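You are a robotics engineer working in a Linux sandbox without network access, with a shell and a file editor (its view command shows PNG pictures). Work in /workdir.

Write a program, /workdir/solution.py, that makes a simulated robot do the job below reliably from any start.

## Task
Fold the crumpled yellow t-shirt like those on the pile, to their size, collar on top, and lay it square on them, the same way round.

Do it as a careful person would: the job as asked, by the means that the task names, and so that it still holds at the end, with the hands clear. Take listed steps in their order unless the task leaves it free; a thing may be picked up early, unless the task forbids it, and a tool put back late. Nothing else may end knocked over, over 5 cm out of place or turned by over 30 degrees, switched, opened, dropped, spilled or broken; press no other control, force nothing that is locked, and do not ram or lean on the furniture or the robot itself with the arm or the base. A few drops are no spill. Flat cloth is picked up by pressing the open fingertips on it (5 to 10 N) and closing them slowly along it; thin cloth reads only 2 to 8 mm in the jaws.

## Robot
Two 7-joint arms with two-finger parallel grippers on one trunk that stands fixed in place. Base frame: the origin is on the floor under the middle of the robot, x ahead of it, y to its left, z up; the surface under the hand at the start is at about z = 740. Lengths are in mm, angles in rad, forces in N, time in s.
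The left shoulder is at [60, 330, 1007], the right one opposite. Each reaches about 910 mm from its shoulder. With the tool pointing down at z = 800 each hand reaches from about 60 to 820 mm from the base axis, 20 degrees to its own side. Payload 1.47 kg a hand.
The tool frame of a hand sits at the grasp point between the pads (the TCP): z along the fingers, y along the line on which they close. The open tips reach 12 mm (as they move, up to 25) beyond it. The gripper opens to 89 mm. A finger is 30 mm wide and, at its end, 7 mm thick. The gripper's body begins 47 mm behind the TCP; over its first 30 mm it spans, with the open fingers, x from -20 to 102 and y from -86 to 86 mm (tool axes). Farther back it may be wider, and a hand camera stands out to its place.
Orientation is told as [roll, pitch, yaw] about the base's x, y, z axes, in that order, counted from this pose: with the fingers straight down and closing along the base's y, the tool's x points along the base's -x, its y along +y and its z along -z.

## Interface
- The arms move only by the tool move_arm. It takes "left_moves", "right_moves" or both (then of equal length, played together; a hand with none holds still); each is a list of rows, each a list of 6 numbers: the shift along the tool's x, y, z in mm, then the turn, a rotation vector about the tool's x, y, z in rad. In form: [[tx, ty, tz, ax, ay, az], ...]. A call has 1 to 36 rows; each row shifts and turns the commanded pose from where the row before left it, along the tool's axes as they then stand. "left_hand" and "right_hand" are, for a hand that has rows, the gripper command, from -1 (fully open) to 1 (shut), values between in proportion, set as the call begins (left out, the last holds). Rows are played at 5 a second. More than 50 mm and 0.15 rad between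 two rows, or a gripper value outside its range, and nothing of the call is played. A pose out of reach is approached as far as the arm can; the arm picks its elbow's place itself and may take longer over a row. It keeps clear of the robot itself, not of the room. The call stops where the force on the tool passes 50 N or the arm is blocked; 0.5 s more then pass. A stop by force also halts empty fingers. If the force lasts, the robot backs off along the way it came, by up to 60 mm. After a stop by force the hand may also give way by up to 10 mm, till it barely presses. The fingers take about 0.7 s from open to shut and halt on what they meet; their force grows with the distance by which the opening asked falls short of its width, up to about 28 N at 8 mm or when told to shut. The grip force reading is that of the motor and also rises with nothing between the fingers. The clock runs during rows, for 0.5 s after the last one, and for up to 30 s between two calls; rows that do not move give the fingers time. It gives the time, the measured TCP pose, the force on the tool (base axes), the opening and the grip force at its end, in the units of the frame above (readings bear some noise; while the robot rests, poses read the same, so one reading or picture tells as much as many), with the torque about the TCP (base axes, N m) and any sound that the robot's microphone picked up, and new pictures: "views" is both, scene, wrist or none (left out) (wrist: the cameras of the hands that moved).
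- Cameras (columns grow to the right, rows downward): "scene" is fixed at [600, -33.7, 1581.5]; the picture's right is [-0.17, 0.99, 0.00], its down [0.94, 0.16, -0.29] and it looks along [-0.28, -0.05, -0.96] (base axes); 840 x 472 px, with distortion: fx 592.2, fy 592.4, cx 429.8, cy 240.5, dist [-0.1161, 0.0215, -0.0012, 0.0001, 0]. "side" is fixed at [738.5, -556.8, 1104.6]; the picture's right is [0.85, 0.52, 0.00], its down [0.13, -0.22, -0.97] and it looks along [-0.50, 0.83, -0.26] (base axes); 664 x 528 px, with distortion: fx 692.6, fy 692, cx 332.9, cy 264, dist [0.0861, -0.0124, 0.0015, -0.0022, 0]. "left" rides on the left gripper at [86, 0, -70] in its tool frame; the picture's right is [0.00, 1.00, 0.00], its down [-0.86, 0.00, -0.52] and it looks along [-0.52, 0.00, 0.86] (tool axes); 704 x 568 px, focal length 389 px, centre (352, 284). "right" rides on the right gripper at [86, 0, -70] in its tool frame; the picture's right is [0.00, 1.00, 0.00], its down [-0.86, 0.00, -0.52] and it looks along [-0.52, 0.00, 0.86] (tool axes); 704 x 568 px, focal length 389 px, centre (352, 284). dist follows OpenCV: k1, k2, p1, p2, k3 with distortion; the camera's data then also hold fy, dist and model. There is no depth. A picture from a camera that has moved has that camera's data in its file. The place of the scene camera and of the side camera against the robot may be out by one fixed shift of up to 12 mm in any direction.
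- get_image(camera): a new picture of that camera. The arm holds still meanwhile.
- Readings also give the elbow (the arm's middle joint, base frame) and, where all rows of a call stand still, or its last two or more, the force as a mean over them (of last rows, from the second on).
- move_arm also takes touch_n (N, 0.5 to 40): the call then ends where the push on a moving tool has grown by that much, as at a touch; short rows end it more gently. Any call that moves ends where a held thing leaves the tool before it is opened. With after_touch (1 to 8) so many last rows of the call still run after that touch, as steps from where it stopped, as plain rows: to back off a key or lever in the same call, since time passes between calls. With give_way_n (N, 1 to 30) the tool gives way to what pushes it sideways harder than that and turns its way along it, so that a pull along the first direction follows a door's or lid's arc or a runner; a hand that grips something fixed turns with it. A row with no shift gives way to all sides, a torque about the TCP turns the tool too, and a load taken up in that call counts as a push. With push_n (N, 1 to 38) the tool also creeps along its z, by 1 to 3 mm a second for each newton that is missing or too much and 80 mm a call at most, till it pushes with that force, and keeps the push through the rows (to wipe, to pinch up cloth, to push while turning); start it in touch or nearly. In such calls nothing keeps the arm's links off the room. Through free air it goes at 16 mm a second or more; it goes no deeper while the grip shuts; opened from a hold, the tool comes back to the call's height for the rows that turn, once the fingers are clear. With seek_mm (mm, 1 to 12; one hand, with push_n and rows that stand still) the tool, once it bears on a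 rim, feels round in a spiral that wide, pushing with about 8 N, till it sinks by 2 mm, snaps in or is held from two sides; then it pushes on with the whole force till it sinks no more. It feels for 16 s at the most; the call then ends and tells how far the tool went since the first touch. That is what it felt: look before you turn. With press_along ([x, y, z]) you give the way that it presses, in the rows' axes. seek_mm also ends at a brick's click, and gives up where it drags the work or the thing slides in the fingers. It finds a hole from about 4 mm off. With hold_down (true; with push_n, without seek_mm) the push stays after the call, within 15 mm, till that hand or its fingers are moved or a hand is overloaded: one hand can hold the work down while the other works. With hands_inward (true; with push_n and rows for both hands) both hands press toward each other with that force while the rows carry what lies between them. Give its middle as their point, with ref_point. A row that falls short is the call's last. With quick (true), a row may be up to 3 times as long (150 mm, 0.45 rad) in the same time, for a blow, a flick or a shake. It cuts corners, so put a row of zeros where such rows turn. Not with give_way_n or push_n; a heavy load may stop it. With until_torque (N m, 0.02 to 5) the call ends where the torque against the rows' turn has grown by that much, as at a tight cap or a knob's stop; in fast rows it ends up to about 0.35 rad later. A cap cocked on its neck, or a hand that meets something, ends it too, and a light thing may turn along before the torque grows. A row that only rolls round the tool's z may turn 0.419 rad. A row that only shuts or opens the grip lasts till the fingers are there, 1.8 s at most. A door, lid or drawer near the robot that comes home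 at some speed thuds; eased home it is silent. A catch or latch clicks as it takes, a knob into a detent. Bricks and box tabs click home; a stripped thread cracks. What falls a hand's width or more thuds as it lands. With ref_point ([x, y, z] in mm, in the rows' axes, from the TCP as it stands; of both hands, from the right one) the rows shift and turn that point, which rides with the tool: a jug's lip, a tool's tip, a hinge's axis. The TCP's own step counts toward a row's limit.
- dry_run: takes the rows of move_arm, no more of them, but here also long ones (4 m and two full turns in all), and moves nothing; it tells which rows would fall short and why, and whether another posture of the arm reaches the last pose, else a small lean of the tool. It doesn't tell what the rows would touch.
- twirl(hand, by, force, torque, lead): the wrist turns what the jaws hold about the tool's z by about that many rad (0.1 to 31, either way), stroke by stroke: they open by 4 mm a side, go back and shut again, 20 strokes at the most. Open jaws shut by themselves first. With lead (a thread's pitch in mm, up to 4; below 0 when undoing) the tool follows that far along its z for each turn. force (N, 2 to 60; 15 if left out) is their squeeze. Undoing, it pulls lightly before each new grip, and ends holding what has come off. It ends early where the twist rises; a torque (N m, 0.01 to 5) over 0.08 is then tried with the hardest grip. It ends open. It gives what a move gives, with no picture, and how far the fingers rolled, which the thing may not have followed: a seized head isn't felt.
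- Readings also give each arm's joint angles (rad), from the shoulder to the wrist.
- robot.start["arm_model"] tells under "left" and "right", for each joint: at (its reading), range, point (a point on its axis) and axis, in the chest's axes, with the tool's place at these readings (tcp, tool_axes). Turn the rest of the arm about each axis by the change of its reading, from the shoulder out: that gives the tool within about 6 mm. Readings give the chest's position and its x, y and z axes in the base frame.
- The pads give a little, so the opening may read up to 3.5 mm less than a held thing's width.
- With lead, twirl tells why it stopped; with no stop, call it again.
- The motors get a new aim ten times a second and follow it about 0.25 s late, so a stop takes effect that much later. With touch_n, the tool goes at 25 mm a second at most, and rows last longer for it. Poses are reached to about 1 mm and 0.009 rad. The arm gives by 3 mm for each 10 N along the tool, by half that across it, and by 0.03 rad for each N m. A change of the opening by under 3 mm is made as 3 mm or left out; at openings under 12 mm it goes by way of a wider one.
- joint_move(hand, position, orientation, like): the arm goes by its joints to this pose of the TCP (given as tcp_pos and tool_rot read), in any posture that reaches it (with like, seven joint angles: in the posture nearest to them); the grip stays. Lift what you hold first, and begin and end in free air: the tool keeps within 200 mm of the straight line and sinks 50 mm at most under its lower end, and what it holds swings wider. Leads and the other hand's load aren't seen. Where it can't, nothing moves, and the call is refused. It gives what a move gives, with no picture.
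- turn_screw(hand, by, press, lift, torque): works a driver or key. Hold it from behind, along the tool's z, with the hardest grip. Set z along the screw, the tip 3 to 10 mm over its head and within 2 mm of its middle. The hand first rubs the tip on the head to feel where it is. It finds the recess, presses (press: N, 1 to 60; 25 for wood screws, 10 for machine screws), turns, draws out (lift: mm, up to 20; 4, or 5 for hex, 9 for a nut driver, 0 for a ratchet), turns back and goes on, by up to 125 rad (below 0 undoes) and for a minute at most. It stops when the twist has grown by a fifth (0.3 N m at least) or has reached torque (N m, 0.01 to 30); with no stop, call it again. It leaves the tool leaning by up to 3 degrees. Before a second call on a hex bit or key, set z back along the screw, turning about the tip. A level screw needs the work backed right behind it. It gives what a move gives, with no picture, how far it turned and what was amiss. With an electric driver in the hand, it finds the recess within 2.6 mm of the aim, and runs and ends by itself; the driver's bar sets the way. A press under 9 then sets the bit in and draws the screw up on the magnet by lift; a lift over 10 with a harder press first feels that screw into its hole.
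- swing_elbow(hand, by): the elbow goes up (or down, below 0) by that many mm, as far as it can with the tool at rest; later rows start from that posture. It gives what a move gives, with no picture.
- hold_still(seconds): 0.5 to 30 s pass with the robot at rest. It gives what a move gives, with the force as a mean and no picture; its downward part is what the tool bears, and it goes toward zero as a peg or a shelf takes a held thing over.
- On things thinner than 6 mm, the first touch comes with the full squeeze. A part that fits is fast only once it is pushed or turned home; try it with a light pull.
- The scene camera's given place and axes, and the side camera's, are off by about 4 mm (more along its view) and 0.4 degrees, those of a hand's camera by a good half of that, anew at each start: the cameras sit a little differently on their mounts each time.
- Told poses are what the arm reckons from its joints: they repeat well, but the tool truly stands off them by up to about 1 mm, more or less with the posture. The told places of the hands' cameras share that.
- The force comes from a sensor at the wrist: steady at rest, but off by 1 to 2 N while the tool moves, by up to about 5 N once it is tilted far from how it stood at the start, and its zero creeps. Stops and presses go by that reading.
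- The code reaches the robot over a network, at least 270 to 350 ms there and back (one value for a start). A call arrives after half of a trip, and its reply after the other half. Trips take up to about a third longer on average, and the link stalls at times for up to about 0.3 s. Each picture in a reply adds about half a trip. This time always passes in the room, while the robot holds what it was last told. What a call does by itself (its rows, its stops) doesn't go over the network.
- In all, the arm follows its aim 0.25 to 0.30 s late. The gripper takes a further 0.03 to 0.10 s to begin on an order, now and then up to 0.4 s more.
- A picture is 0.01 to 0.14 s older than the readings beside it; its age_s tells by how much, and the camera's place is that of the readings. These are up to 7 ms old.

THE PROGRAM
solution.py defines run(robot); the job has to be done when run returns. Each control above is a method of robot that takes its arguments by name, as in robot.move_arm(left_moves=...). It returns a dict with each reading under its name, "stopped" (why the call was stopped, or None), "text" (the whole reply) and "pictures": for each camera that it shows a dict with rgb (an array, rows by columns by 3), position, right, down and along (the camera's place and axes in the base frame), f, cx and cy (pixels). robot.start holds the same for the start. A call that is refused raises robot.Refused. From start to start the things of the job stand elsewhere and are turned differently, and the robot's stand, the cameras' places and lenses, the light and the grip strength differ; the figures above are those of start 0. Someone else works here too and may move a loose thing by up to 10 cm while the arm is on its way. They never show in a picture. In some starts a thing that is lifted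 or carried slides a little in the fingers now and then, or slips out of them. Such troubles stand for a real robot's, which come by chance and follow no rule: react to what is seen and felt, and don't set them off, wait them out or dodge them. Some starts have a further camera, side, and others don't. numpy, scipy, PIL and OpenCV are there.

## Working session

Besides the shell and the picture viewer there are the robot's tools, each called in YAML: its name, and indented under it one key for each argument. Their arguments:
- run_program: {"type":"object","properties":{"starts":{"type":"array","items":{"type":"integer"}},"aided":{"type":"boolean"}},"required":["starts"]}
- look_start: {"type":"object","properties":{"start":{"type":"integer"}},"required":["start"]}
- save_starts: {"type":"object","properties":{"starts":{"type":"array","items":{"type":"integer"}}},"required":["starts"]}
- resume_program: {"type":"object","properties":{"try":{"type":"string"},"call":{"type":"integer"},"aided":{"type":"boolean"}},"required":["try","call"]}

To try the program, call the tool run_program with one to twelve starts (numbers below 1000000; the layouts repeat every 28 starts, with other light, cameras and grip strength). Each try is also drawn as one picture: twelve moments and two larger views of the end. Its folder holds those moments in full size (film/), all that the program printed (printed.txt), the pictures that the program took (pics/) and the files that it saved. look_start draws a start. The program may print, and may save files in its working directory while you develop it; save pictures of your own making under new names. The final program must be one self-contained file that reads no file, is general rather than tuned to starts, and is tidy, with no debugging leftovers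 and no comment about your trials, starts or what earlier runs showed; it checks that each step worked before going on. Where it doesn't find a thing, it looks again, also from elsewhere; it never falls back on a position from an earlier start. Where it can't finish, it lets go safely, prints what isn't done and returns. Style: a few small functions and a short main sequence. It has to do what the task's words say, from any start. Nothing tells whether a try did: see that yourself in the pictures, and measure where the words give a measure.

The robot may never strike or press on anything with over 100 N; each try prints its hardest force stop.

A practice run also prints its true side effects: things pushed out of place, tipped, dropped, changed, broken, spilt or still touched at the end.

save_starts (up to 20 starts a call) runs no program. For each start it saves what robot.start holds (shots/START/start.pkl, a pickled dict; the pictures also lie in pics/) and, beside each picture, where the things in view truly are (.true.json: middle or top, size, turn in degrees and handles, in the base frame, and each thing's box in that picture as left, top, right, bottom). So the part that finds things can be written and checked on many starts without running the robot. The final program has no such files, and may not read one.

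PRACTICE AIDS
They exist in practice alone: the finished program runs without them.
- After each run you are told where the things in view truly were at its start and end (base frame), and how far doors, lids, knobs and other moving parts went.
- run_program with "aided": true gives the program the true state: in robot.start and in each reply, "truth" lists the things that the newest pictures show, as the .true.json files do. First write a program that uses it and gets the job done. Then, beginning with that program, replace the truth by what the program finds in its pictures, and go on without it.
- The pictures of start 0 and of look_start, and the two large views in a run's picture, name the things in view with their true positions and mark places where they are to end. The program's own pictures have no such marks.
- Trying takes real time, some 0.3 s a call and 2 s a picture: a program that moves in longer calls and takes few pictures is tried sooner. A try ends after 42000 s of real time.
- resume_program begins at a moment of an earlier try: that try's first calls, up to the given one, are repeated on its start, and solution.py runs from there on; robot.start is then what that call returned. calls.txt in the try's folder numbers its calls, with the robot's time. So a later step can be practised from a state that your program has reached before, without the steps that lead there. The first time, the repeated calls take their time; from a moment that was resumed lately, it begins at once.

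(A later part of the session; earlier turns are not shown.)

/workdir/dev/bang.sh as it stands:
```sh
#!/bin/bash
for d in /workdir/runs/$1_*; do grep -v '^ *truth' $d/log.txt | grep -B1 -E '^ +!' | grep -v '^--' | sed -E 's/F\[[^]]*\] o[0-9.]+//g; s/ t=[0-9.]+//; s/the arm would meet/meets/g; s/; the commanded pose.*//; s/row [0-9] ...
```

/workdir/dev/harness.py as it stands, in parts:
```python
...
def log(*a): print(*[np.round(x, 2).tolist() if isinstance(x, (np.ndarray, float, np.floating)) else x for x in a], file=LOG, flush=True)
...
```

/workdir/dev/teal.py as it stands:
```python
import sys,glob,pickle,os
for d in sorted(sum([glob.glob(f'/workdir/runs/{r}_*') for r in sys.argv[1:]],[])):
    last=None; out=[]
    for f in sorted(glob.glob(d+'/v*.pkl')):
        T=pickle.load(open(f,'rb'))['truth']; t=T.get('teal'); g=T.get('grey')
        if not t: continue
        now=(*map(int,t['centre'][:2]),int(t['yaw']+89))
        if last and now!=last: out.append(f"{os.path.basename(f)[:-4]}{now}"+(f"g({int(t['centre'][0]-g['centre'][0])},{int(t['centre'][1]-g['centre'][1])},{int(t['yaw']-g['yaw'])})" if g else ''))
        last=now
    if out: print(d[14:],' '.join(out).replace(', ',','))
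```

run_program:
  starts: [339,346,354,341,362,357,345,352,360,361,356,350]
  aided: true

```text
start 339: the program ran to its end; ended at 374 s after 155 calls; force stops 0; side effects: none; picture: runs/030_start339/film.png
truly, at the start (base frame, mm): yellow t-shirt middle [516.0, -102.0, 766.0], its own corners (two of the hem, then the upper outer ends) [[456.0, -105.0, 746.0], [497.0, -70.0, 742.0], [513.0, -137.0, 741.0], [565.0, 36.0, 747.0]], the middle of its top edge [567.0, -80.0, 742.0], 20% lying open; folded teal t-shirt middle [491.0, -538.0, 771.0], turned -89.0 degrees; folded grey t-shirt middle [489.0, -546.0, 750.0], turned -91.0 degrees
truly, at the end (base frame, mm): yellow t-shirt middle [482.0, -535.0, 798.0], its own corners (two of the hem, then the upper outer ends) [[569.0, -503.0, 786.0], [573.0, -558.0, 784.0], [525.0, -610.0, 800.0], [536.0, -519.0, 804.0]], the middle of its top edge [593.0, -533.0, 785.0], 26% lying open; folded teal t-shirt middle [498.0, -534.0, 771.0], turned -87.0 degrees
The shirt lies folded on the pile.

start 346: the program ran to its end; ended at 303 s after 123 calls; force stops 0; side effects: none; picture: runs/030_start346/film.png
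truly, at the start (base frame, mm): yellow t-shirt middle [554.0, -242.0, 766.0], its own corners (two of the hem, then the upper outer ends) [[500.0, -268.0, 746.0], [524.0, -219.0, 742.0], [565.0, -275.0, 741.0], [545.0, -96.0, 747.0]], the middle of its top edge [592.0, -201.0, 742.0], 20% lying open; folded teal t-shirt middle [491.0, -638.0, 771.0], turned -89.0 degrees; folded grey t-shirt middle [489.0, -646.0, 750.0], turned -91.0 degrees
truly, at the end (base frame, mm): yellow t-shirt middle [488.0, -90.0, 744.0], its own corners (two of the hem, then the upper outer ends) [[752.0, -244.0, 742.0], [728.0, 74.0, 750.0], [340.0, 56.0, 758.0], [368.0, -347.0, 746.0]], the middle of its top edge [262.0, -93.0, 742.0], 94% lying open; folded teal t-shirt middle [491.0, -638.0, 771.0], turned -89.0 degrees
Not done: the shirt lies front up.

start 354: the program ran to its end; ended at 314 s after 122 calls; force stops 0; side effects: none; picture: runs/030_start354/film.png
truly, at the start (base frame, mm): yellow t-shirt middle [572.0, -162.0, 766.0], its own corners (two of the hem, then the upper outer ends) [[512.0, -165.0, 746.0], [553.0, -130.0, 742.0], [569.0, -197.0, 741.0], [621.0, -25.0, 747.0]], the middle of its top edge [623.0, -140.0, 742.0], 20% lying open; folded teal t-shirt middle [491.0, -638.0, 771.0], turned -89.0 degrees; folded grey t-shirt middle [489.0, -646.0, 750.0], turned -91.0 degrees
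truly, at the end (base frame, mm): yellow t-shirt middle [485.0, -87.0, 744.0], its own corners (two of the hem, then the upper outer ends) [[748.0, -247.0, 742.0], [725.0, 80.0, 745.0], [334.0, 82.0, 758.0], [334.0, -256.0, 742.0]], the middle of its top edge [259.0, -89.0, 742.0], 92% lying open; folded teal t-shirt middle [491.0, -638.0, 771.0], turned -89.0 degrees
Not done: the shirt lies front up.

start 341: the program ran to its end; ended at 254 s after 108 calls; force stops 0; side effects: none; picture: runs/030_start341/film.png
truly, at the start (base frame, mm): yellow t-shirt middle [496.0, 166.0, 766.0], its own corners (two of the hem, then the upper outer ends) [[440.0, 145.0, 746.0], [469.0, 191.0, 742.0], [505.0, 132.0, 741.0], [501.0, 312.0, 747.0]], the middle of its top edge [538.0, 202.0, 742.0], 20% lying open; folded teal t-shirt middle [491.0, -338.0, 771.0], turned -89.0 degrees; folded grey t-shirt middle [489.0, -346.0, 750.0], turned -91.0 degrees
truly, at the end (base frame, mm): yellow t-shirt middle [485.0, -338.0, 798.0], its own corners (two of the hem, then the upper outer ends) [[571.0, -295.0, 788.0], [568.0, -373.0, 787.0], [533.0, -357.0, 793.0], [549.0, -303.0, 793.0]], the middle of its top edge [611.0, -351.0, 782.0], 29% lying open
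The shirt lies folded on the pile.

start 362: the program ran to its end; ended at 324 s after 136 calls; force stops 0; side effects: none; picture: runs/030_start362/film.png
truly, at the start (base frame, mm): yellow t-shirt middle [594.0, -13.0, 766.0], its own corners (two of the hem, then the upper outer ends) [[535.0, -14.0, 746.0], [577.0, 19.0, 742.0], [591.0, -48.0, 741.0], [647.0, 123.0, 747.0]], the middle of its top edge [646.0, 8.0, 742.0], 20% lying open
truly, at the end (base frame, mm): yellow t-shirt middle [584.0, -449.0, 797.0], its own corners (two of the hem, then the upper outer ends) [[676.0, -416.0, 792.0], [679.0, -487.0, 787.0], [649.0, -465.0, 795.0], [635.0, -416.0, 800.0]], the middle of its top edge [711.0, -452.0, 783.0], 27% lying open; folded teal t-shirt middle [597.0, -445.0, 771.0], turned -87.0 degrees
The shirt lies folded on the pile.

start 357: the program ran to its end; ended at 282 s after 123 calls; force stops 0; side effects: none; picture: runs/030_start357/film.png
truly, at the start (base frame, mm): yellow t-shirt middle [472.0, 316.0, 766.0], its own corners (two of the hem, then the upper outer ends) [[420.0, 286.0, 746.0], [440.0, 336.0, 742.0], [486.0, 284.0, 741.0], [452.0, 460.0, 747.0]], the middle of its top edge [507.0, 359.0, 742.0], 20% lying open; folded teal t-shirt middle [441.0, -188.0, 771.0], turned -89.0 degrees; folded grey t-shirt middle [439.0, -196.0, 750.0], turned -91.0 degrees
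truly, at the end (base frame, mm): yellow t-shirt middle [433.0, -194.0, 799.0], its own corners (two of the hem, then the upper outer ends) [[516.0, -157.0, 783.0], [515.0, -231.0, 795.0], [477.0, -174.0, 813.0], [461.0, -227.0, 799.0]], the middle of its top edge [557.0, -191.0, 782.0], 26% lying open
The shirt lies folded on the pile.

start 345: the program ran to its end; ended at 296 s after 117 calls; force stops 0; side effects: none; picture: runs/030_start345/film.png
truly, at the start (base frame, mm): yellow t-shirt middle [428.0, -56.0, 766.0], its own corners (two of the hem, then the upper outer ends) [[374.0, -81.0, 746.0], [398.0, -33.0, 742.0], [439.0, -89.0, 741.0], [420.0, 90.0, 747.0]], the middle of its top edge [466.0, -16.0, 742.0], 20% lying open; folded teal t-shirt middle [441.0, -488.0, 771.0], turned -89.0 degrees; folded grey t-shirt middle [439.0, -496.0, 750.0], turned -91.0 degrees
truly, at the end (base frame, mm): yellow t-shirt middle [432.0, -491.0, 798.0], its own corners (two of the hem, then the upper outer ends) [[501.0, -456.0, 783.0], [520.0, -538.0, 789.0], [470.0, -479.0, 809.0], [464.0, -492.0, 788.0]], the middle of its top edge [555.0, -495.0, 783.0], 27% lying open
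The shirt lies folded on the pile.

start 352: the program ran to its end; ended at 280 s after 111 calls; force stops 0; side effects: none; picture: runs/030_start352/film.png
truly, at the start (base frame, mm): yellow t-shirt middle [561.0, 4.0, 766.0], its own corners (two of the hem, then the upper outer ends) [[502.0, -1.0, 746.0], [541.0, 35.0, 742.0], [560.0, -31.0, 741.0], [604.0, 144.0, 747.0]], the middle of its top edge [611.0, 28.0, 742.0], 20% lying open; folded teal t-shirt middle [541.0, -388.0, 771.0], turned -89.0 degrees; folded grey t-shirt middle [539.0, -396.0, 750.0], turned -91.0 degrees
truly, at the end (base frame, mm): yellow t-shirt middle [520.0, -390.0, 797.0], its own corners (two of the hem, then the upper outer ends) [[609.0, -351.0, 794.0], [619.0, -429.0, 786.0], [580.0, -416.0, 801.0], [580.0, -393.0, 796.0]], the middle of its top edge [636.0, -392.0, 783.0], 28% lying open
The shirt lies folded on the pile.

start 360: the program ran to its end; ended at 289 s after 116 calls; force stops 0; side effects: none; picture: runs/030_start360/film.png
truly, at the start (base frame, mm): yellow t-shirt middle [508.0, 65.0, 766.0], its own corners (two of the hem, then the upper outer ends) [[448.0, 66.0, 746.0], [492.0, 98.0, 742.0], [503.0, 30.0, 741.0], [566.0, 199.0, 747.0]], the middle of its top edge [560.0, 83.0, 742.0], 20% lying open; folded teal t-shirt middle [441.0, -388.0, 771.0], turned -89.0 degrees; folded grey t-shirt middle [439.0, -396.0, 750.0], turned -91.0 degrees
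truly, at the end (base frame, mm): yellow t-shirt middle [431.0, -388.0, 797.0], its own corners (two of the hem, then the upper outer ends) [[538.0, -331.0, 792.0], [529.0, -428.0, 792.0], [486.0, -399.0, 797.0], [461.0, -409.0, 786.0]], the middle of its top edge [552.0, -391.0, 783.0], 27% lying open
The shirt lies folded on the pile.

start 361: the program ran to its end; ended at 280 s after 116 calls; force stops 0; side effects: none; picture: runs/030_start361/film.png
truly, at the start (base frame, mm): yellow t-shirt middle [473.0, -4.0, 766.0], its own corners (two of the hem, then the upper outer ends) [[413.0, -3.0, 746.0], [456.0, 29.0, 742.0], [469.0, -39.0, 741.0], [530.0, 130.0, 747.0]], the middle of its top edge [525.0, 15.0, 742.0], 20% lying open; folded teal t-shirt middle [491.0, -438.0, 771.0], turned -89.0 degrees; folded grey t-shirt middle [489.0, -446.0, 750.0], turned -91.0 degrees
truly, at the end (base frame, mm): yellow t-shirt middle [468.0, -440.0, 797.0], its own corners (two of the hem, then the upper outer ends) [[559.0, -410.0, 788.0], [564.0, -470.0, 787.0], [520.0, -434.0, 802.0], [527.0, -415.0, 807.0]], the middle of its top edge [580.0, -447.0, 783.0], 26% lying open
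The shirt lies folded on the pile.

start 356: the program ran to its end; ended at 284 s after 112 calls; force stops 0; side effects: none; picture: runs/030_start356/film.png
truly, at the start (base frame, mm): yellow t-shirt middle [475.0, -86.0, 766.0], its own corners (two of the hem, then the upper outer ends) [[434.0, -129.0, 746.0], [440.0, -75.0, 742.0], [498.0, -112.0, 741.0], [416.0, 48.0, 747.0]], the middle of its top edge [497.0, -34.0, 742.0], 21% lying open; folded teal t-shirt middle [491.0, -488.0, 771.0], turned -89.0 degrees; folded grey t-shirt middle [489.0, -496.0, 750.0], turned -91.0 degrees
truly, at the end (base frame, mm): yellow t-shirt middle [437.0, 78.0, 746.0], its own corners (two of the hem, then the upper outer ends) [[319.0, -216.0, 753.0], [558.0, -116.0, 741.0], [534.0, 255.0, 741.0], [478.0, 123.0, 747.0]], the middle of its top edge [350.0, 282.0, 742.0], 69% lying open
Not done: the shirt didn't spread out.

start 350: the program ran to its end; ended at 270 s after 115 calls; force stops 0; side effects: none; picture: runs/030_start350/film.png
truly, at the start (base frame, mm): yellow t-shirt middle [471.0, 208.0, 766.0], its own corners (two of the hem, then the upper outer ends) [[423.0, 174.0, 746.0], [438.0, 225.0, 742.0], [488.0, 178.0, 741.0], [438.0, 350.0, 747.0]], the middle of its top edge [502.0, 255.0, 742.0], 21% lying open; folded teal t-shirt middle [491.0, -238.0, 771.0], turned -89.0 degrees; folded grey t-shirt middle [489.0, -246.0, 750.0], turned -91.0 degrees
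truly, at the end (base frame, mm): yellow t-shirt middle [471.0, -242.0, 798.0], its own corners (two of the hem, then the upper outer ends) [[566.0, -200.0, 787.0], [569.0, -284.0, 792.0], [517.0, -228.0, 811.0], [491.0, -235.0, 798.0]], the middle of its top edge [585.0, -264.0, 783.0], 27% lying open
The shirt lies folded on the pile.
```

```bash
cd /workdir && cat > dev/story.sh <<'EOF'
#!/bin/bash
for d in /workdir/runs/$1_*; do echo ${d##*start} $(grep -E '^(width|tops|onpile|body|apart)|setback|forced' $d/log.txt | sed -E 's/body \[[^]]*\] ([0-9]+\.?[0-9]?)[0-9]*/m\1/; s/width ([0-9]+).*/w\1/; s/apart ([0-9]+).*/a\1/; s/ +! setback the shirt/ !/; s/, /,/g; s/\.0\b//g; s/False//' | tr '\n' ' '); done
EOF
chmod +x dev/story.sh; dev/story.sh 030; dev/bang.sh 030 3 200 | grep -v setback; python3 dev/teal.py 030
```

```text
339 w512 m7.4 m4.5 tops [55,39,41,41,44,42,51] 54 248 m3.6 tops [46,30,31,26,24,23,43] 41 218 m3.5 m1.4 onpile [8,-6,-10,-2] [3,2,9,4]
341 w519 m2.6 m3.2 tops [28,5,-12,2,-9,5,33] 0 214 m2.9 m1.5 onpile [2,9,2,1] [5,8,5,4]
345 w518 m3.7 m3.1 tops [42,10,-10,2,-9,9,33] 6 259 m2.9 m2 onpile [3,3,-1,-5] [3,7,5,3]
346 w504 m5.2 m2.7 tops [29,3,-12,1,-10,7,31] 0 213 m2.6 m2.3 ! setback a sleeve didn't fold over w555 m12.1 a450 w488 m3.1 m2.1 tops [27,5,-17,-7,-13,9,37] 1 200 True ! lies front up
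350 w520 m4 m2.5 tops [25,3,-21,-1,-21,1,25] -6 259 m2.9 m1.4 onpile [12,6,-6,-7] [2,5,12,2]
352 w508 m3.3 m2.4 tops [26,1,-19,3,-16,6,27] -3 217 m2.6 m1.7 onpile [12,9,-12,-1] [2,9,8,3]
354 w512 m3.2 m3.3 tops [25,1,-13,0,-14,5,32] -3 212 m3.8 m1.7 ! setback a sleeve didn't fold over w555 m11.5 a464 w505 m3.4 m2.2 tops [25,0,-17,-9,-18,10,35] 0 207 True ! lies front up
356 w511 m4.3 m4 tops [25,0,-7,2,-16,15,33] 5 227 m4.9 m1.6 ! setback a sleeve didn't fold over w548 m14.1 a442 w499 m10.5 ! didn't spread out
357 w519 m2.9 m2.9 tops [27,3,-11,2,-14,6,28] -1 263 m3 m2.5 onpile [2,3,1,-15] [1,7,6,2]
360 w514 m4.3 m2.7 tops [34,8,-3,4,-7,14,36] 6 258 m2.5 m1.5 onpile [3,2,-5,-4] [2,7,5,2]
361 w509 m4.5 m3.3 tops [30,10,-17,2,-13,7,27] 0 206 m3.7 m1.4 onpile [12,0,-14,-7] [1,4,10,1]
362 w518 m3.7 m2.3 tops [32,11,-4,20,-4,8,27] 5 211 m2.7 m1.3 onpile [3,-1,-2,-10] [2,4,6,2]
345: [106] stack.release | l [323,-405,830] [-1.56,0.64,0.69]  | r [315,-577,846] [-1.55,-0.1,0.7]  ! left hand : (row 1: meets the other arm; short by 13.0 mm and 0.0 rad)
346: [72] take_ends | l [396,-234,1326] [0.07,1.3,-0.23]  ! left hand : (row 25: meets the other arm; short by 7.0 mm and 0.122 rad)
354: [13] take_ends | l [401,-234,1326] [0.12,1.37,-0.29]  ! left hand : (row 20: meets the other arm; short by 9.0 mm and 0.035 rad)
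354: [71] take_ends | l [399,-237,1328] [0.08,1.34,-0.26]  ! left hand : (row 26: meets the other arm; short by 5.0 mm and 0.087 rad)
030_start339 v15_slid(493,-441,0)g(2,8,3) v21_slid(498,-534,2)g(0,0,2)
030_start362 v13_slid(592,-354,0)g(2,7,3) v19_slid(597,-445,2)g(0,-2,2)
```

```bash
cd /workdir && sed -n 1,400p dev/main.py
```

```text
"""Folds the crumpled t-shirt and lays it on the pile.

The shirt is hung by its sleeves and laid out back up, lifted by the hem till the collar falls
open, folded at both sides and in half, and then carried by that fold onto the pile, which turns
it collar up. A hand's pose is [x, y, z of the fingertips, heading, lean, roll]: the fingers
close across the heading, lean points them along it and roll to its left.
"""
import cv2
import numpy as np
from scipy import ndimage, optimize
from scipy.spatial.transform import Rotation

PI = np.pi
HANDS = ("left", "right")
SIDE = {"left": 1, "right": -1}
FLIP = np.diag([1.0, -1.0, -1.0])
TABLE = 740.0
PILE_HEIGHT = 41.0
FINGERTIP = 25.0
CELL = 2.0
GRID = np.float32(np.stack(np.meshgrid(np.arange(100, 1160, CELL), np.arange(-900, 900, CELL), indexing="ij"), -1))
# The shirt's pattern, along it from the collar and across it from the middle, and half the size of a folded one.
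LENGTH, HALF_WIDTH, SHOULDER = 475, 169, ((-10, 50), (10, 100), (36, 150))
HALF_FOLDED = np.array([122, 108])
# The path on which hanging cloth is laid down taut: share of the way left, share of the height.
LAY = np.array([(1.0, 1.04), (0.79, 0.93), (0.54, 0.70), (0.29, 0.38), (0.10, 0.11)])


class Setback(Exception):
    """A step didn't work."""


class Rumpled(Setback):
    """The shirt is spread out the right way round, but not flat."""


class Untidy(Setback):
    """The shirt is on the pile, but not as it should be."""


# ---- Geometry

def unit(angle):
    return np.array([np.cos(angle), np.sin(angle)])


def bearing(vector):
    return float(np.arctan2(vector[1], vector[0]))


def nearest(angle, to, period=2 * PI):
    return angle + period * np.round((to - angle) / period)


def place(frame, points):
    """Points given in a frame (x, y, turn) on the table, in the base frame."""
    return np.asarray(points, float) @ np.array([unit(frame[2]), unit(frame[2] + PI / 2)]) + frame[:2]


def within(frame, points):
    """The reverse of place."""
    return (points - frame[:2]) @ np.array([unit(frame[2]), unit(frame[2] + PI / 2)]).T


def pose(xy, height, heading=0.0, lean=0.0, roll=0.0):
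    return np.array([*xy, TABLE + height, heading, lean, roll], float)


def shifted(p, xy=(0, 0), up=0.0, tilt=(0, 0)):
    """The pose moved, and its fingers tilted towards a direction on the table."""
    return p + [*xy, up, 0, unit(p[3]) @ tilt, unit(p[3] + PI / 2) @ tilt]


def turned(p, by):
    """The pose with another heading, the fingers pointing as before."""
    return np.array([*p[:3], p[3] + by, *within(np.array([0, 0, by]), p[4:])])


def tool(p):
    """The TCP and the tool's axes."""
    axes = Rotation.from_euler("ZXY", [p[3], p[5], -p[4]]).as_matrix() @ FLIP
    return p[:3] - FINGERTIP * axes[:, 2], axes


def attitude(axes):
    heading, roll, pitch = Rotation.from_matrix(axes @ FLIP).as_euler("ZXY")
    return heading, -pitch, roll


def outward(hand, xy):
    return bearing([xy[0] - 60, xy[1] - 330 * SIDE[hand]])


def spare_reach(hand, p):
    """How far the arm is from being stretched out or cramped."""
    tcp, axes = tool(p)
    wrist = tcp - 247 * axes[:, 2] - [60, 330 * SIDE[hand], 1007]
    along = wrist @ axes[:, 2]
    return min(649 - np.hypot(along, np.linalg.norm(wrist - along * axes[:, 2]) - 76), np.hypot(*wrist[:2]) - 190)


def reachable(hand, p, free=(4, 5)):
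    """The pose, tilted just so far that the arm is neither stretched nor cramped."""
    p, margin = p.copy(), np.clip(0.25 * (p[2] - TABLE) - 4, 10, 32)
    p[3] = np.clip(p[3], outward(hand, p) - 2.85, outward(hand, p) + 2.85)
    for _ in range(40):
        now = spare_reach(hand, p)
        if now > margin - 0.5:
            break
        slope = np.array([100 * (spare_reach(hand, p + 0.01 * np.eye(6)[i]) - now) * (i in free) for i in range(6)])
        size = np.linalg.norm(slope)
        if size < 25:
            break
        p += min((margin - now) / size, 0.05) * slope / size
    return p


def pinch_pose(hand, xy, heading, lean=0.0):
    """Both fingertips on the table; far out, the hand turns a little so that leaning gains reach."""
    towards = nearest(outward(hand, xy), heading) - heading
    for give in np.arange(0, 0.65, 0.1):
        p = reachable(hand, pose(xy, 8, heading + np.clip(towards, -give, give), lean), free=(4,))
        if spare_reach(hand, p) > 9 and p[4] < max(lean, 0.5) + give + 0.01:
            break
    return shifted(p, up=15 * abs(np.sin(p[4])))


def view_pose(hand, target, apart, lean):
    """The hand's camera high over the table, looking at it from the hand's own side."""
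    aim = np.array([target[0], target[1] + SIDE[hand] * apart, TABLE])
    for k in np.arange(0, 1, 0.04):
        camera = (1 - k) * (aim + [0, 0, 590]) + k * np.array([400, SIDE[hand] * 250, 1200])
        axes = Rotation.align_vectors([aim - camera], [[0, 0, -1]])[0].as_matrix() @ tool(pose((0, 0), 0, -SIDE[hand] * PI / 2, lean))[1]
        p = np.array([*(camera - axes @ [86, 0, -70 - FINGERTIP]), *attitude(axes)])
        if spare_reach(hand, p) > 25:
            break
    return p


def subdivide(paths, steps, turn):
    """Paths (hands x stations x 6) with stations put in, so that no row is too long."""
    stations, limits = [paths[:, 0]], []
    for a, b, step in zip(paths.swapaxes(0, 1), paths.swapaxes(0, 1)[1:], steps):
        swing = max(Rotation.from_matrix(tool(p)[1].T @ tool(q)[1]).magnitude() for p, q in zip(a, b))
        swing = max(swing, np.linalg.norm((b - a)[:, 3:], axis=1).max())
        way = np.linalg.norm((b - a)[:, :3], axis=1).max() + FINGERTIP * np.linalg.norm((b - a)[:, 4:], axis=1).max()
        n = int(np.ceil(max(way / step, swing / turn, 0.5)))
        stations += list(np.linspace(a, b, n + 1)[1:])
        limits += [step] * n
    return np.stack(stations, 1), np.array(limits)


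def rows(path):
    frames = [tool(p) for p in path]
    return [[*map(float, a.T @ (q - p)), *map(float, Rotation.from_matrix(a.T @ b).as_rotvec())]
            for (p, a), (q, b) in zip(frames, frames[1:])]


# ---- The arms

class Arms:
    def __init__(self, robot):
        self.robot, self.read, self.at, self.holding = robot, dict(robot.start), {}, set()
        for hand in HANDS:
            self.sync(hand)

    def sync(self, hand):
        axes = Rotation.from_euler("xyz", self.read[hand + "_tool_rot"]).as_matrix() @ np.diag([-1.0, 1.0, -1.0])
        tip = self.read[hand + "_tcp_pos"] + FINGERTIP * axes[:, 2]
        heading, lean, roll = attitude(axes)
        wound = outward(hand, tip) + SIDE[hand] * self.read[hand + "_joint angles"][6]
        self.at[hand] = np.array([*tip, nearest(heading, wound), lean, roll])

    def move(self, goals, step=48, rest=0, opening=None, **options):
        """Takes each hand through its pose or poses, and checks that it still has what it held."""
        paths, pace = np.array([[self.at[hand], *np.atleast_2d(goal)] for hand, goal in goals.items()]), 3 if "quick" in options else 1
        paths, steps = subdivide(paths, [step * pace] * (paths.shape[1] - 1), 0.125 * pace)
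        paths = np.array([[p if np.allclose(p, path[0]) else reachable(hand, p) for p in path] for hand, path in zip(goals, paths)])
        paths = subdivide(paths, np.minimum(1.25 * steps, 49.5 * pace), 0.148 * pace)[0]
        paths = np.concatenate([paths] + [paths[:, -1:]] * rest, 1)
        if opening is not None:
            options.update({hand + "_hand": 1 - 2 * opening / 89 for hand in goals})
        for first in range(0, paths.shape[1] - 1, 36):
            parts = dict(zip(goals, paths[:, first:first + 37]))
            reply = self.robot.move_arm(**{hand + "_moves": rows(part) for hand, part in parts.items()}, **options)
            self.read.update(reply)
            off = {hand: np.linalg.norm(tool(part[-1])[0] - reply[hand + "_tcp_pos"]) for hand, part in parts.items()}
            for hand, part in parts.items():
                self.at[hand] = part[-1]
                if reply["stopped"] or "push_n" in options or off[hand] > 6:
                    self.sync(hand)
            note(self, reply, goals)  #DEV
            if GHOST: self.holding = set()  #DEV
            if any(reply[hand + "_opening"] < 0.5 for hand in self.holding):
                raise Setback("the shirt slipped from the fingers")
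            if reply["stopped"] or max(off.values()) > 15:
                return False
        return True

    def stay(self, hands, count, **options):
        self.move({hand: self.at[hand] for hand in hands}, rest=count - 1, **options)

    def twisted(self, hand):
        joints = self.read[hand + "_joint angles"]
        return abs(joints[2]) > 1.2 or abs(joints[4]) > 1.6 or abs(joints[0] + SIDE[hand] * outward(hand, self.at[hand])) > 1.1

    def unwind(self, hand, p):
        """Goes to the pose by the joints, elbow up."""
        p = reachable(hand, p)
        (tcp, axes), out = tool(p), outward(hand, p)
        try:
            self.read.update(self.robot.joint_move(
                hand=hand, position=tcp.tolist(), like=[-SIDE[hand] * out, 0.2, 0, 1.5, 0, 1.3, float(SIDE[hand] * (p[3] - out))],
                orientation=Rotation.from_matrix(axes @ np.diag([-1.0, 1.0, -1.0])).as_euler("xyz").tolist()))
        except self.robot.Refused:
            log('      ! unwind refused')  #DEV
            return
        self.sync(hand)
        note(self, self.read, [hand], False)  #DEV

    def go(self, poses, **options):
        """Moves empty hands through the air; an arm that twists itself up or falls short goes by its joints."""
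        for hand in filter(self.twisted, poses):
            self.unwind(hand, poses[hand])
        arrived = self.move(poses, **options)
        astray = [hand for hand in poses if self.twisted(hand) or not arrived]
        for hand in astray:
            self.unwind(hand, poses[hand])
        if astray:
            self.move(poses)

    def pinch(self, poses, width, push=6):
        """Presses the open fingertips on the cloth and shuts them; a hand that missed tries wider."""
        for attempt in range(2):
            self.go({hand: shifted(p, up=30 if attempt else 80) for hand, p in poses.items()}, opening=width + 12 * attempt)
            self.move(poses)
            if GHOST: return  #DEV
            for _ in range(3):
                self.stay(poses, 3, push_n=push)
                if all(self.read[hand + "_ft_force"][2] > 0.5 * push for hand in poses):
                    break
            self.stay(poses, 1, push_n=push, opening=0)
            self.holding |= {hand for hand in poses if self.read[hand + "_opening"] > 1}
            poses = {hand: p for hand, p in poses.items() if hand not in self.holding}
            if not poses:
                return
            log('      ! missed', list(poses))  #DEV
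        raise Setback("the fingers didn't catch the cloth")

    def release(self, hands, width=30, stroke=None):
        """Opens the fingers and draws them out, stroking the cloth's edge flat if asked."""
        self.holding -= set(hands)
        self.stay(hands, 1, opening=width)
        out = {hand: shifted(self.at[hand], stroke, 8) if stroke is not None else
               self.at[hand] - [*(45 * tool(self.at[hand])[1][:, 2]), 0, 0, 0] for hand in hands}
        self.move({hand: [p, shifted(p, up=60)] for hand, p in out.items()})

    def look(self, target, hands=HANDS, apart=150, lean=0.33):
        self.go({hand: view_pose(hand, target, apart, lean) for hand in hands}, opening=89)
        if GHOST: return []  #DEV
        pictures = [self.robot.get_image(camera=hand)["pictures"][hand] for hand in hands]
        keep(self, pictures)  #DEV
        return pictures


class Hold:
    """Both hands on one taut line of the cloth, moved as one."""

    def __init__(self, arms, slack=0.0):
        left, right = arms.at["left"][:2], arms.at["right"][:2]
        self.arms, self.middle, self.width = arms, (left + right) / 2, np.linalg.norm(left - right) - slack
        self.turn = nearest(bearing(left - right) - PI / 2, 0)
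        self.grips = {hand: arms.at[hand][3:5] - (self.turn, 0) for hand in HANDS}

    def station(self, hand, middle, height, turn=0.0, tilt=0.0):
        heading, lean = self.grips[hand]
        p = pose(middle + SIDE[hand] * self.width / 2 * unit(turn + PI / 2), height, turn + heading, lean)
        return shifted(p, tilt=tilt * unit(turn))

    def carry(self, stations, **options):
        self.arms.move({hand: [self.station(hand, *s) for s in stations] for hand in HANDS}, **options)


# ---- Seeing

def colours(picture, height):
    """What lies where on a level plane, by its colour."""
    ray = np.dstack([GRID, np.full(GRID.shape[:2], TABLE + height)]) - picture["position"]
    depth = np.maximum(ray @ picture["along"], 1)
    column, row = (np.float32(picture[c] + picture["f"] * (ray @ picture[axis]) / depth) for c, axis in (("cx", "right"), ("cy", "down")))
    rgb = cv2.remap(cv2.GaussianBlur(picture["rgb"], (0, 0), 0.7), column, row, cv2.INTER_LINEAR)
    r, g, b = np.moveaxis(np.log(np.float32(rgb) + 6), -1, 0)
    tint, seen, mat = np.dstack([(r + g) / 2 - b, g - r]), rgb.max(-1) > 20, (-0.19, 0.23)
    for spread in (0.25, 0.15, 0.1):
        alike = seen & (np.linalg.norm(tint - mat, axis=-1) < spread)
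        mat = np.median(tint[alike], 0) if alike.any() else mat
    warm, green = np.moveaxis(tint - mat, -1, 0)
    printed = (warm > 0.64) & (green > -0.08)
    return {"shirt": (warm > 0.68) & (green < -0.18) | printed, "print": printed,
            "pile": (green > 0.19) & (green / 2 + warm > -0.05) & (warm < 0.45), "mat": seen & (warm < 0.15) & (np.abs(green) < 0.14)}


def patch(pictures, kind, height, region=True):
    """The largest patch of one kind that no picture shows to be something lower."""
    if GHOST: return ghost_mask(kind)  #DEV
    views = [colours(picture, height) for picture in pictures]
    lower = {"shirt": ("mat", "pile"), "pile": ("mat",)}.get(kind, ())
    mask = np.any([v[kind] for v in views], 0) & ~np.any([v[other] for v in views for other in lower], 0) & region
    mask = cv2.morphologyEx(cv2.medianBlur(np.uint8(mask), 3), cv2.MORPH_CLOSE, np.ones((3, 3), np.uint8))
    contours = cv2.findContours(mask, cv2.RETR_EXTERNAL, cv2.CHAIN_APPROX_NONE)[0]
    filled = np.zeros_like(mask)
    if contours:
        cv2.drawContours(filled, [max(contours, key=cv2.contourArea)], 0, 1, -1)
    if filled.sum() * CELL ** 2 < 8000:
        raise Setback(f"the {kind} isn't to be seen")
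    return filled > 0


def tip(points, score, inset=18):
    """Where to pinch the point of the outline that scores highest, and the way it points."""
    end = points[np.argmax(score)]
    way = bearing(end - points[np.linalg.norm(points - end, axis=1) < 55].mean(0))
    return end - inset * unit(way), way


def trace(corners, step):
    corners = np.asarray(corners, float)
    return np.vstack([np.linspace(a, b, max(1, round(np.linalg.norm(b - a) / step)), endpoint=False) for a, b in zip(corners, corners[1:])])


def match(mask, edge, inner, about):
    """The frame, turned about so, in which a piece of the pattern lies on the outline, and each point's miss."""
    depth = CELL * (cv2.distanceTransform(np.uint8(mask), cv2.DIST_L2, 5) - cv2.distanceTransform(np.uint8(~mask), cv2.DIST_L2, 5))

    def miss(points, order=1):
        return ndimage.map_coordinates(depth, np.moveaxis((points - GRID[0, 0]) / CELL, -1, 0), order=order, mode="nearest")

    rim, tries = GRID[mask & ~ndimage.binary_erosion(mask)][::3], []
    for turn in about + np.radians(np.arange(-30, 31, 3)):
        turned = place([0, 0, turn], np.vstack([edge, inner]))
        for k in (len(edge) // 4, 3 * len(edge) // 4):
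            off = miss(rim[:, None] + (turned - turned[k]), 0)
            cost = np.minimum(np.abs(off[:, :len(edge)]), 20).mean(1) + 20 * (off[:, len(edge):] < 0).mean(1)
            tries.append((cost.min(), *(rim[cost.argmin()] - turned[k]), turn))
    best = min((optimize.least_squares(lambda f: miss(place(f, edge)), t[1:], loss="cauchy", f_scale=3, x_scale=[1, 1, 0.005])
                for t in sorted(tries)[:6]), key=lambda fit: fit.cost)
    return best.x, np.minimum(np.abs(best.fun), 30)


def find_body(mask, about, first=320, sides=(1, -1)):
    """The shirt's frame, from the hem and the open sides below first, and how far the outline misses."""
    edge = np.vstack([trace([(first, HALF_WIDTH), (LENGTH, HALF_WIDTH), (LENGTH, 0)], 12) * [1, side] for side in sides])
    frame, miss = match(mask, edge, [(u, side * v) for u in (260, 420) for v in (-60, 120) for side in sides], about)
    log('body', frame, miss.mean())  #DEV
    return frame, miss.mean()


def reach_across(mask, body, side, first, last):
    """How far the cloth reaches to one side of the shirt's middle, between first and last along it."""
    along, across = within(body, GRID[mask]).T
    return np.max(side * across[(along > first) & (along < last)], initial=0)


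def top_edge(mask, body, at):
    """How far below the collar's place the cloth begins, at that distance from the shirt's middle."""
    along, across = within(body, GRID[mask]).T
    return np.min(along[np.abs(across - at) < 10], initial=LENGTH)


def centre_line(mask, frame, first, last):
    """The frame moved onto the middle of a strip, and the strip's edges from first to last."""
    inside, along = within(frame, GRID[mask]), np.linspace(first, last, 7)
    cuts = [inside[np.abs(inside[:, 0] - u) < 8, 1] for u in along]
    if not all(map(len, cuts)):
        raise Setback("the folds didn't come out as they should")
    edges = np.array([(cut.max(), cut.min()) for cut in cuts])
    log('edges', edges.T.round())  #DEV
    slope, offset = np.polyfit(along, edges.mean(1), 1)
    return np.array([*place(frame, (0, offset)), frame[2] + slope]), edges - (offset + slope * along)[:, None]


def find_pile(pictures):
    middle, size, angle = cv2.minAreaRect(GRID[patch(pictures, "pile", PILE_HEIGHT - 6)])
    log('pile', np.array(middle), np.array(size), angle)  #DEV
    if min(size) < 170 or max(size) > 280:
        raise Setback("the pile isn't to be seen whole")
    return np.array([*middle, nearest(np.radians(angle), 0, PI / 2)])


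class Room:
    """Where the pile is, and where there is room on the mat."""

    def __init__(self, arms):
        expect('heap')  #DEV
        self.arms, self.slid = arms, 0.0
        try:
            across = GRID[patch([arms.robot.start["pictures"][hand] for hand in HANDS], "shirt", 20)][:, 1].mean()
        except Setback:
            across = 0
        self.pile, mat = self.search(lambda pictures: (find_pile(pictures), patch(pictures, "mat", 0)), (520, across - 100))
```

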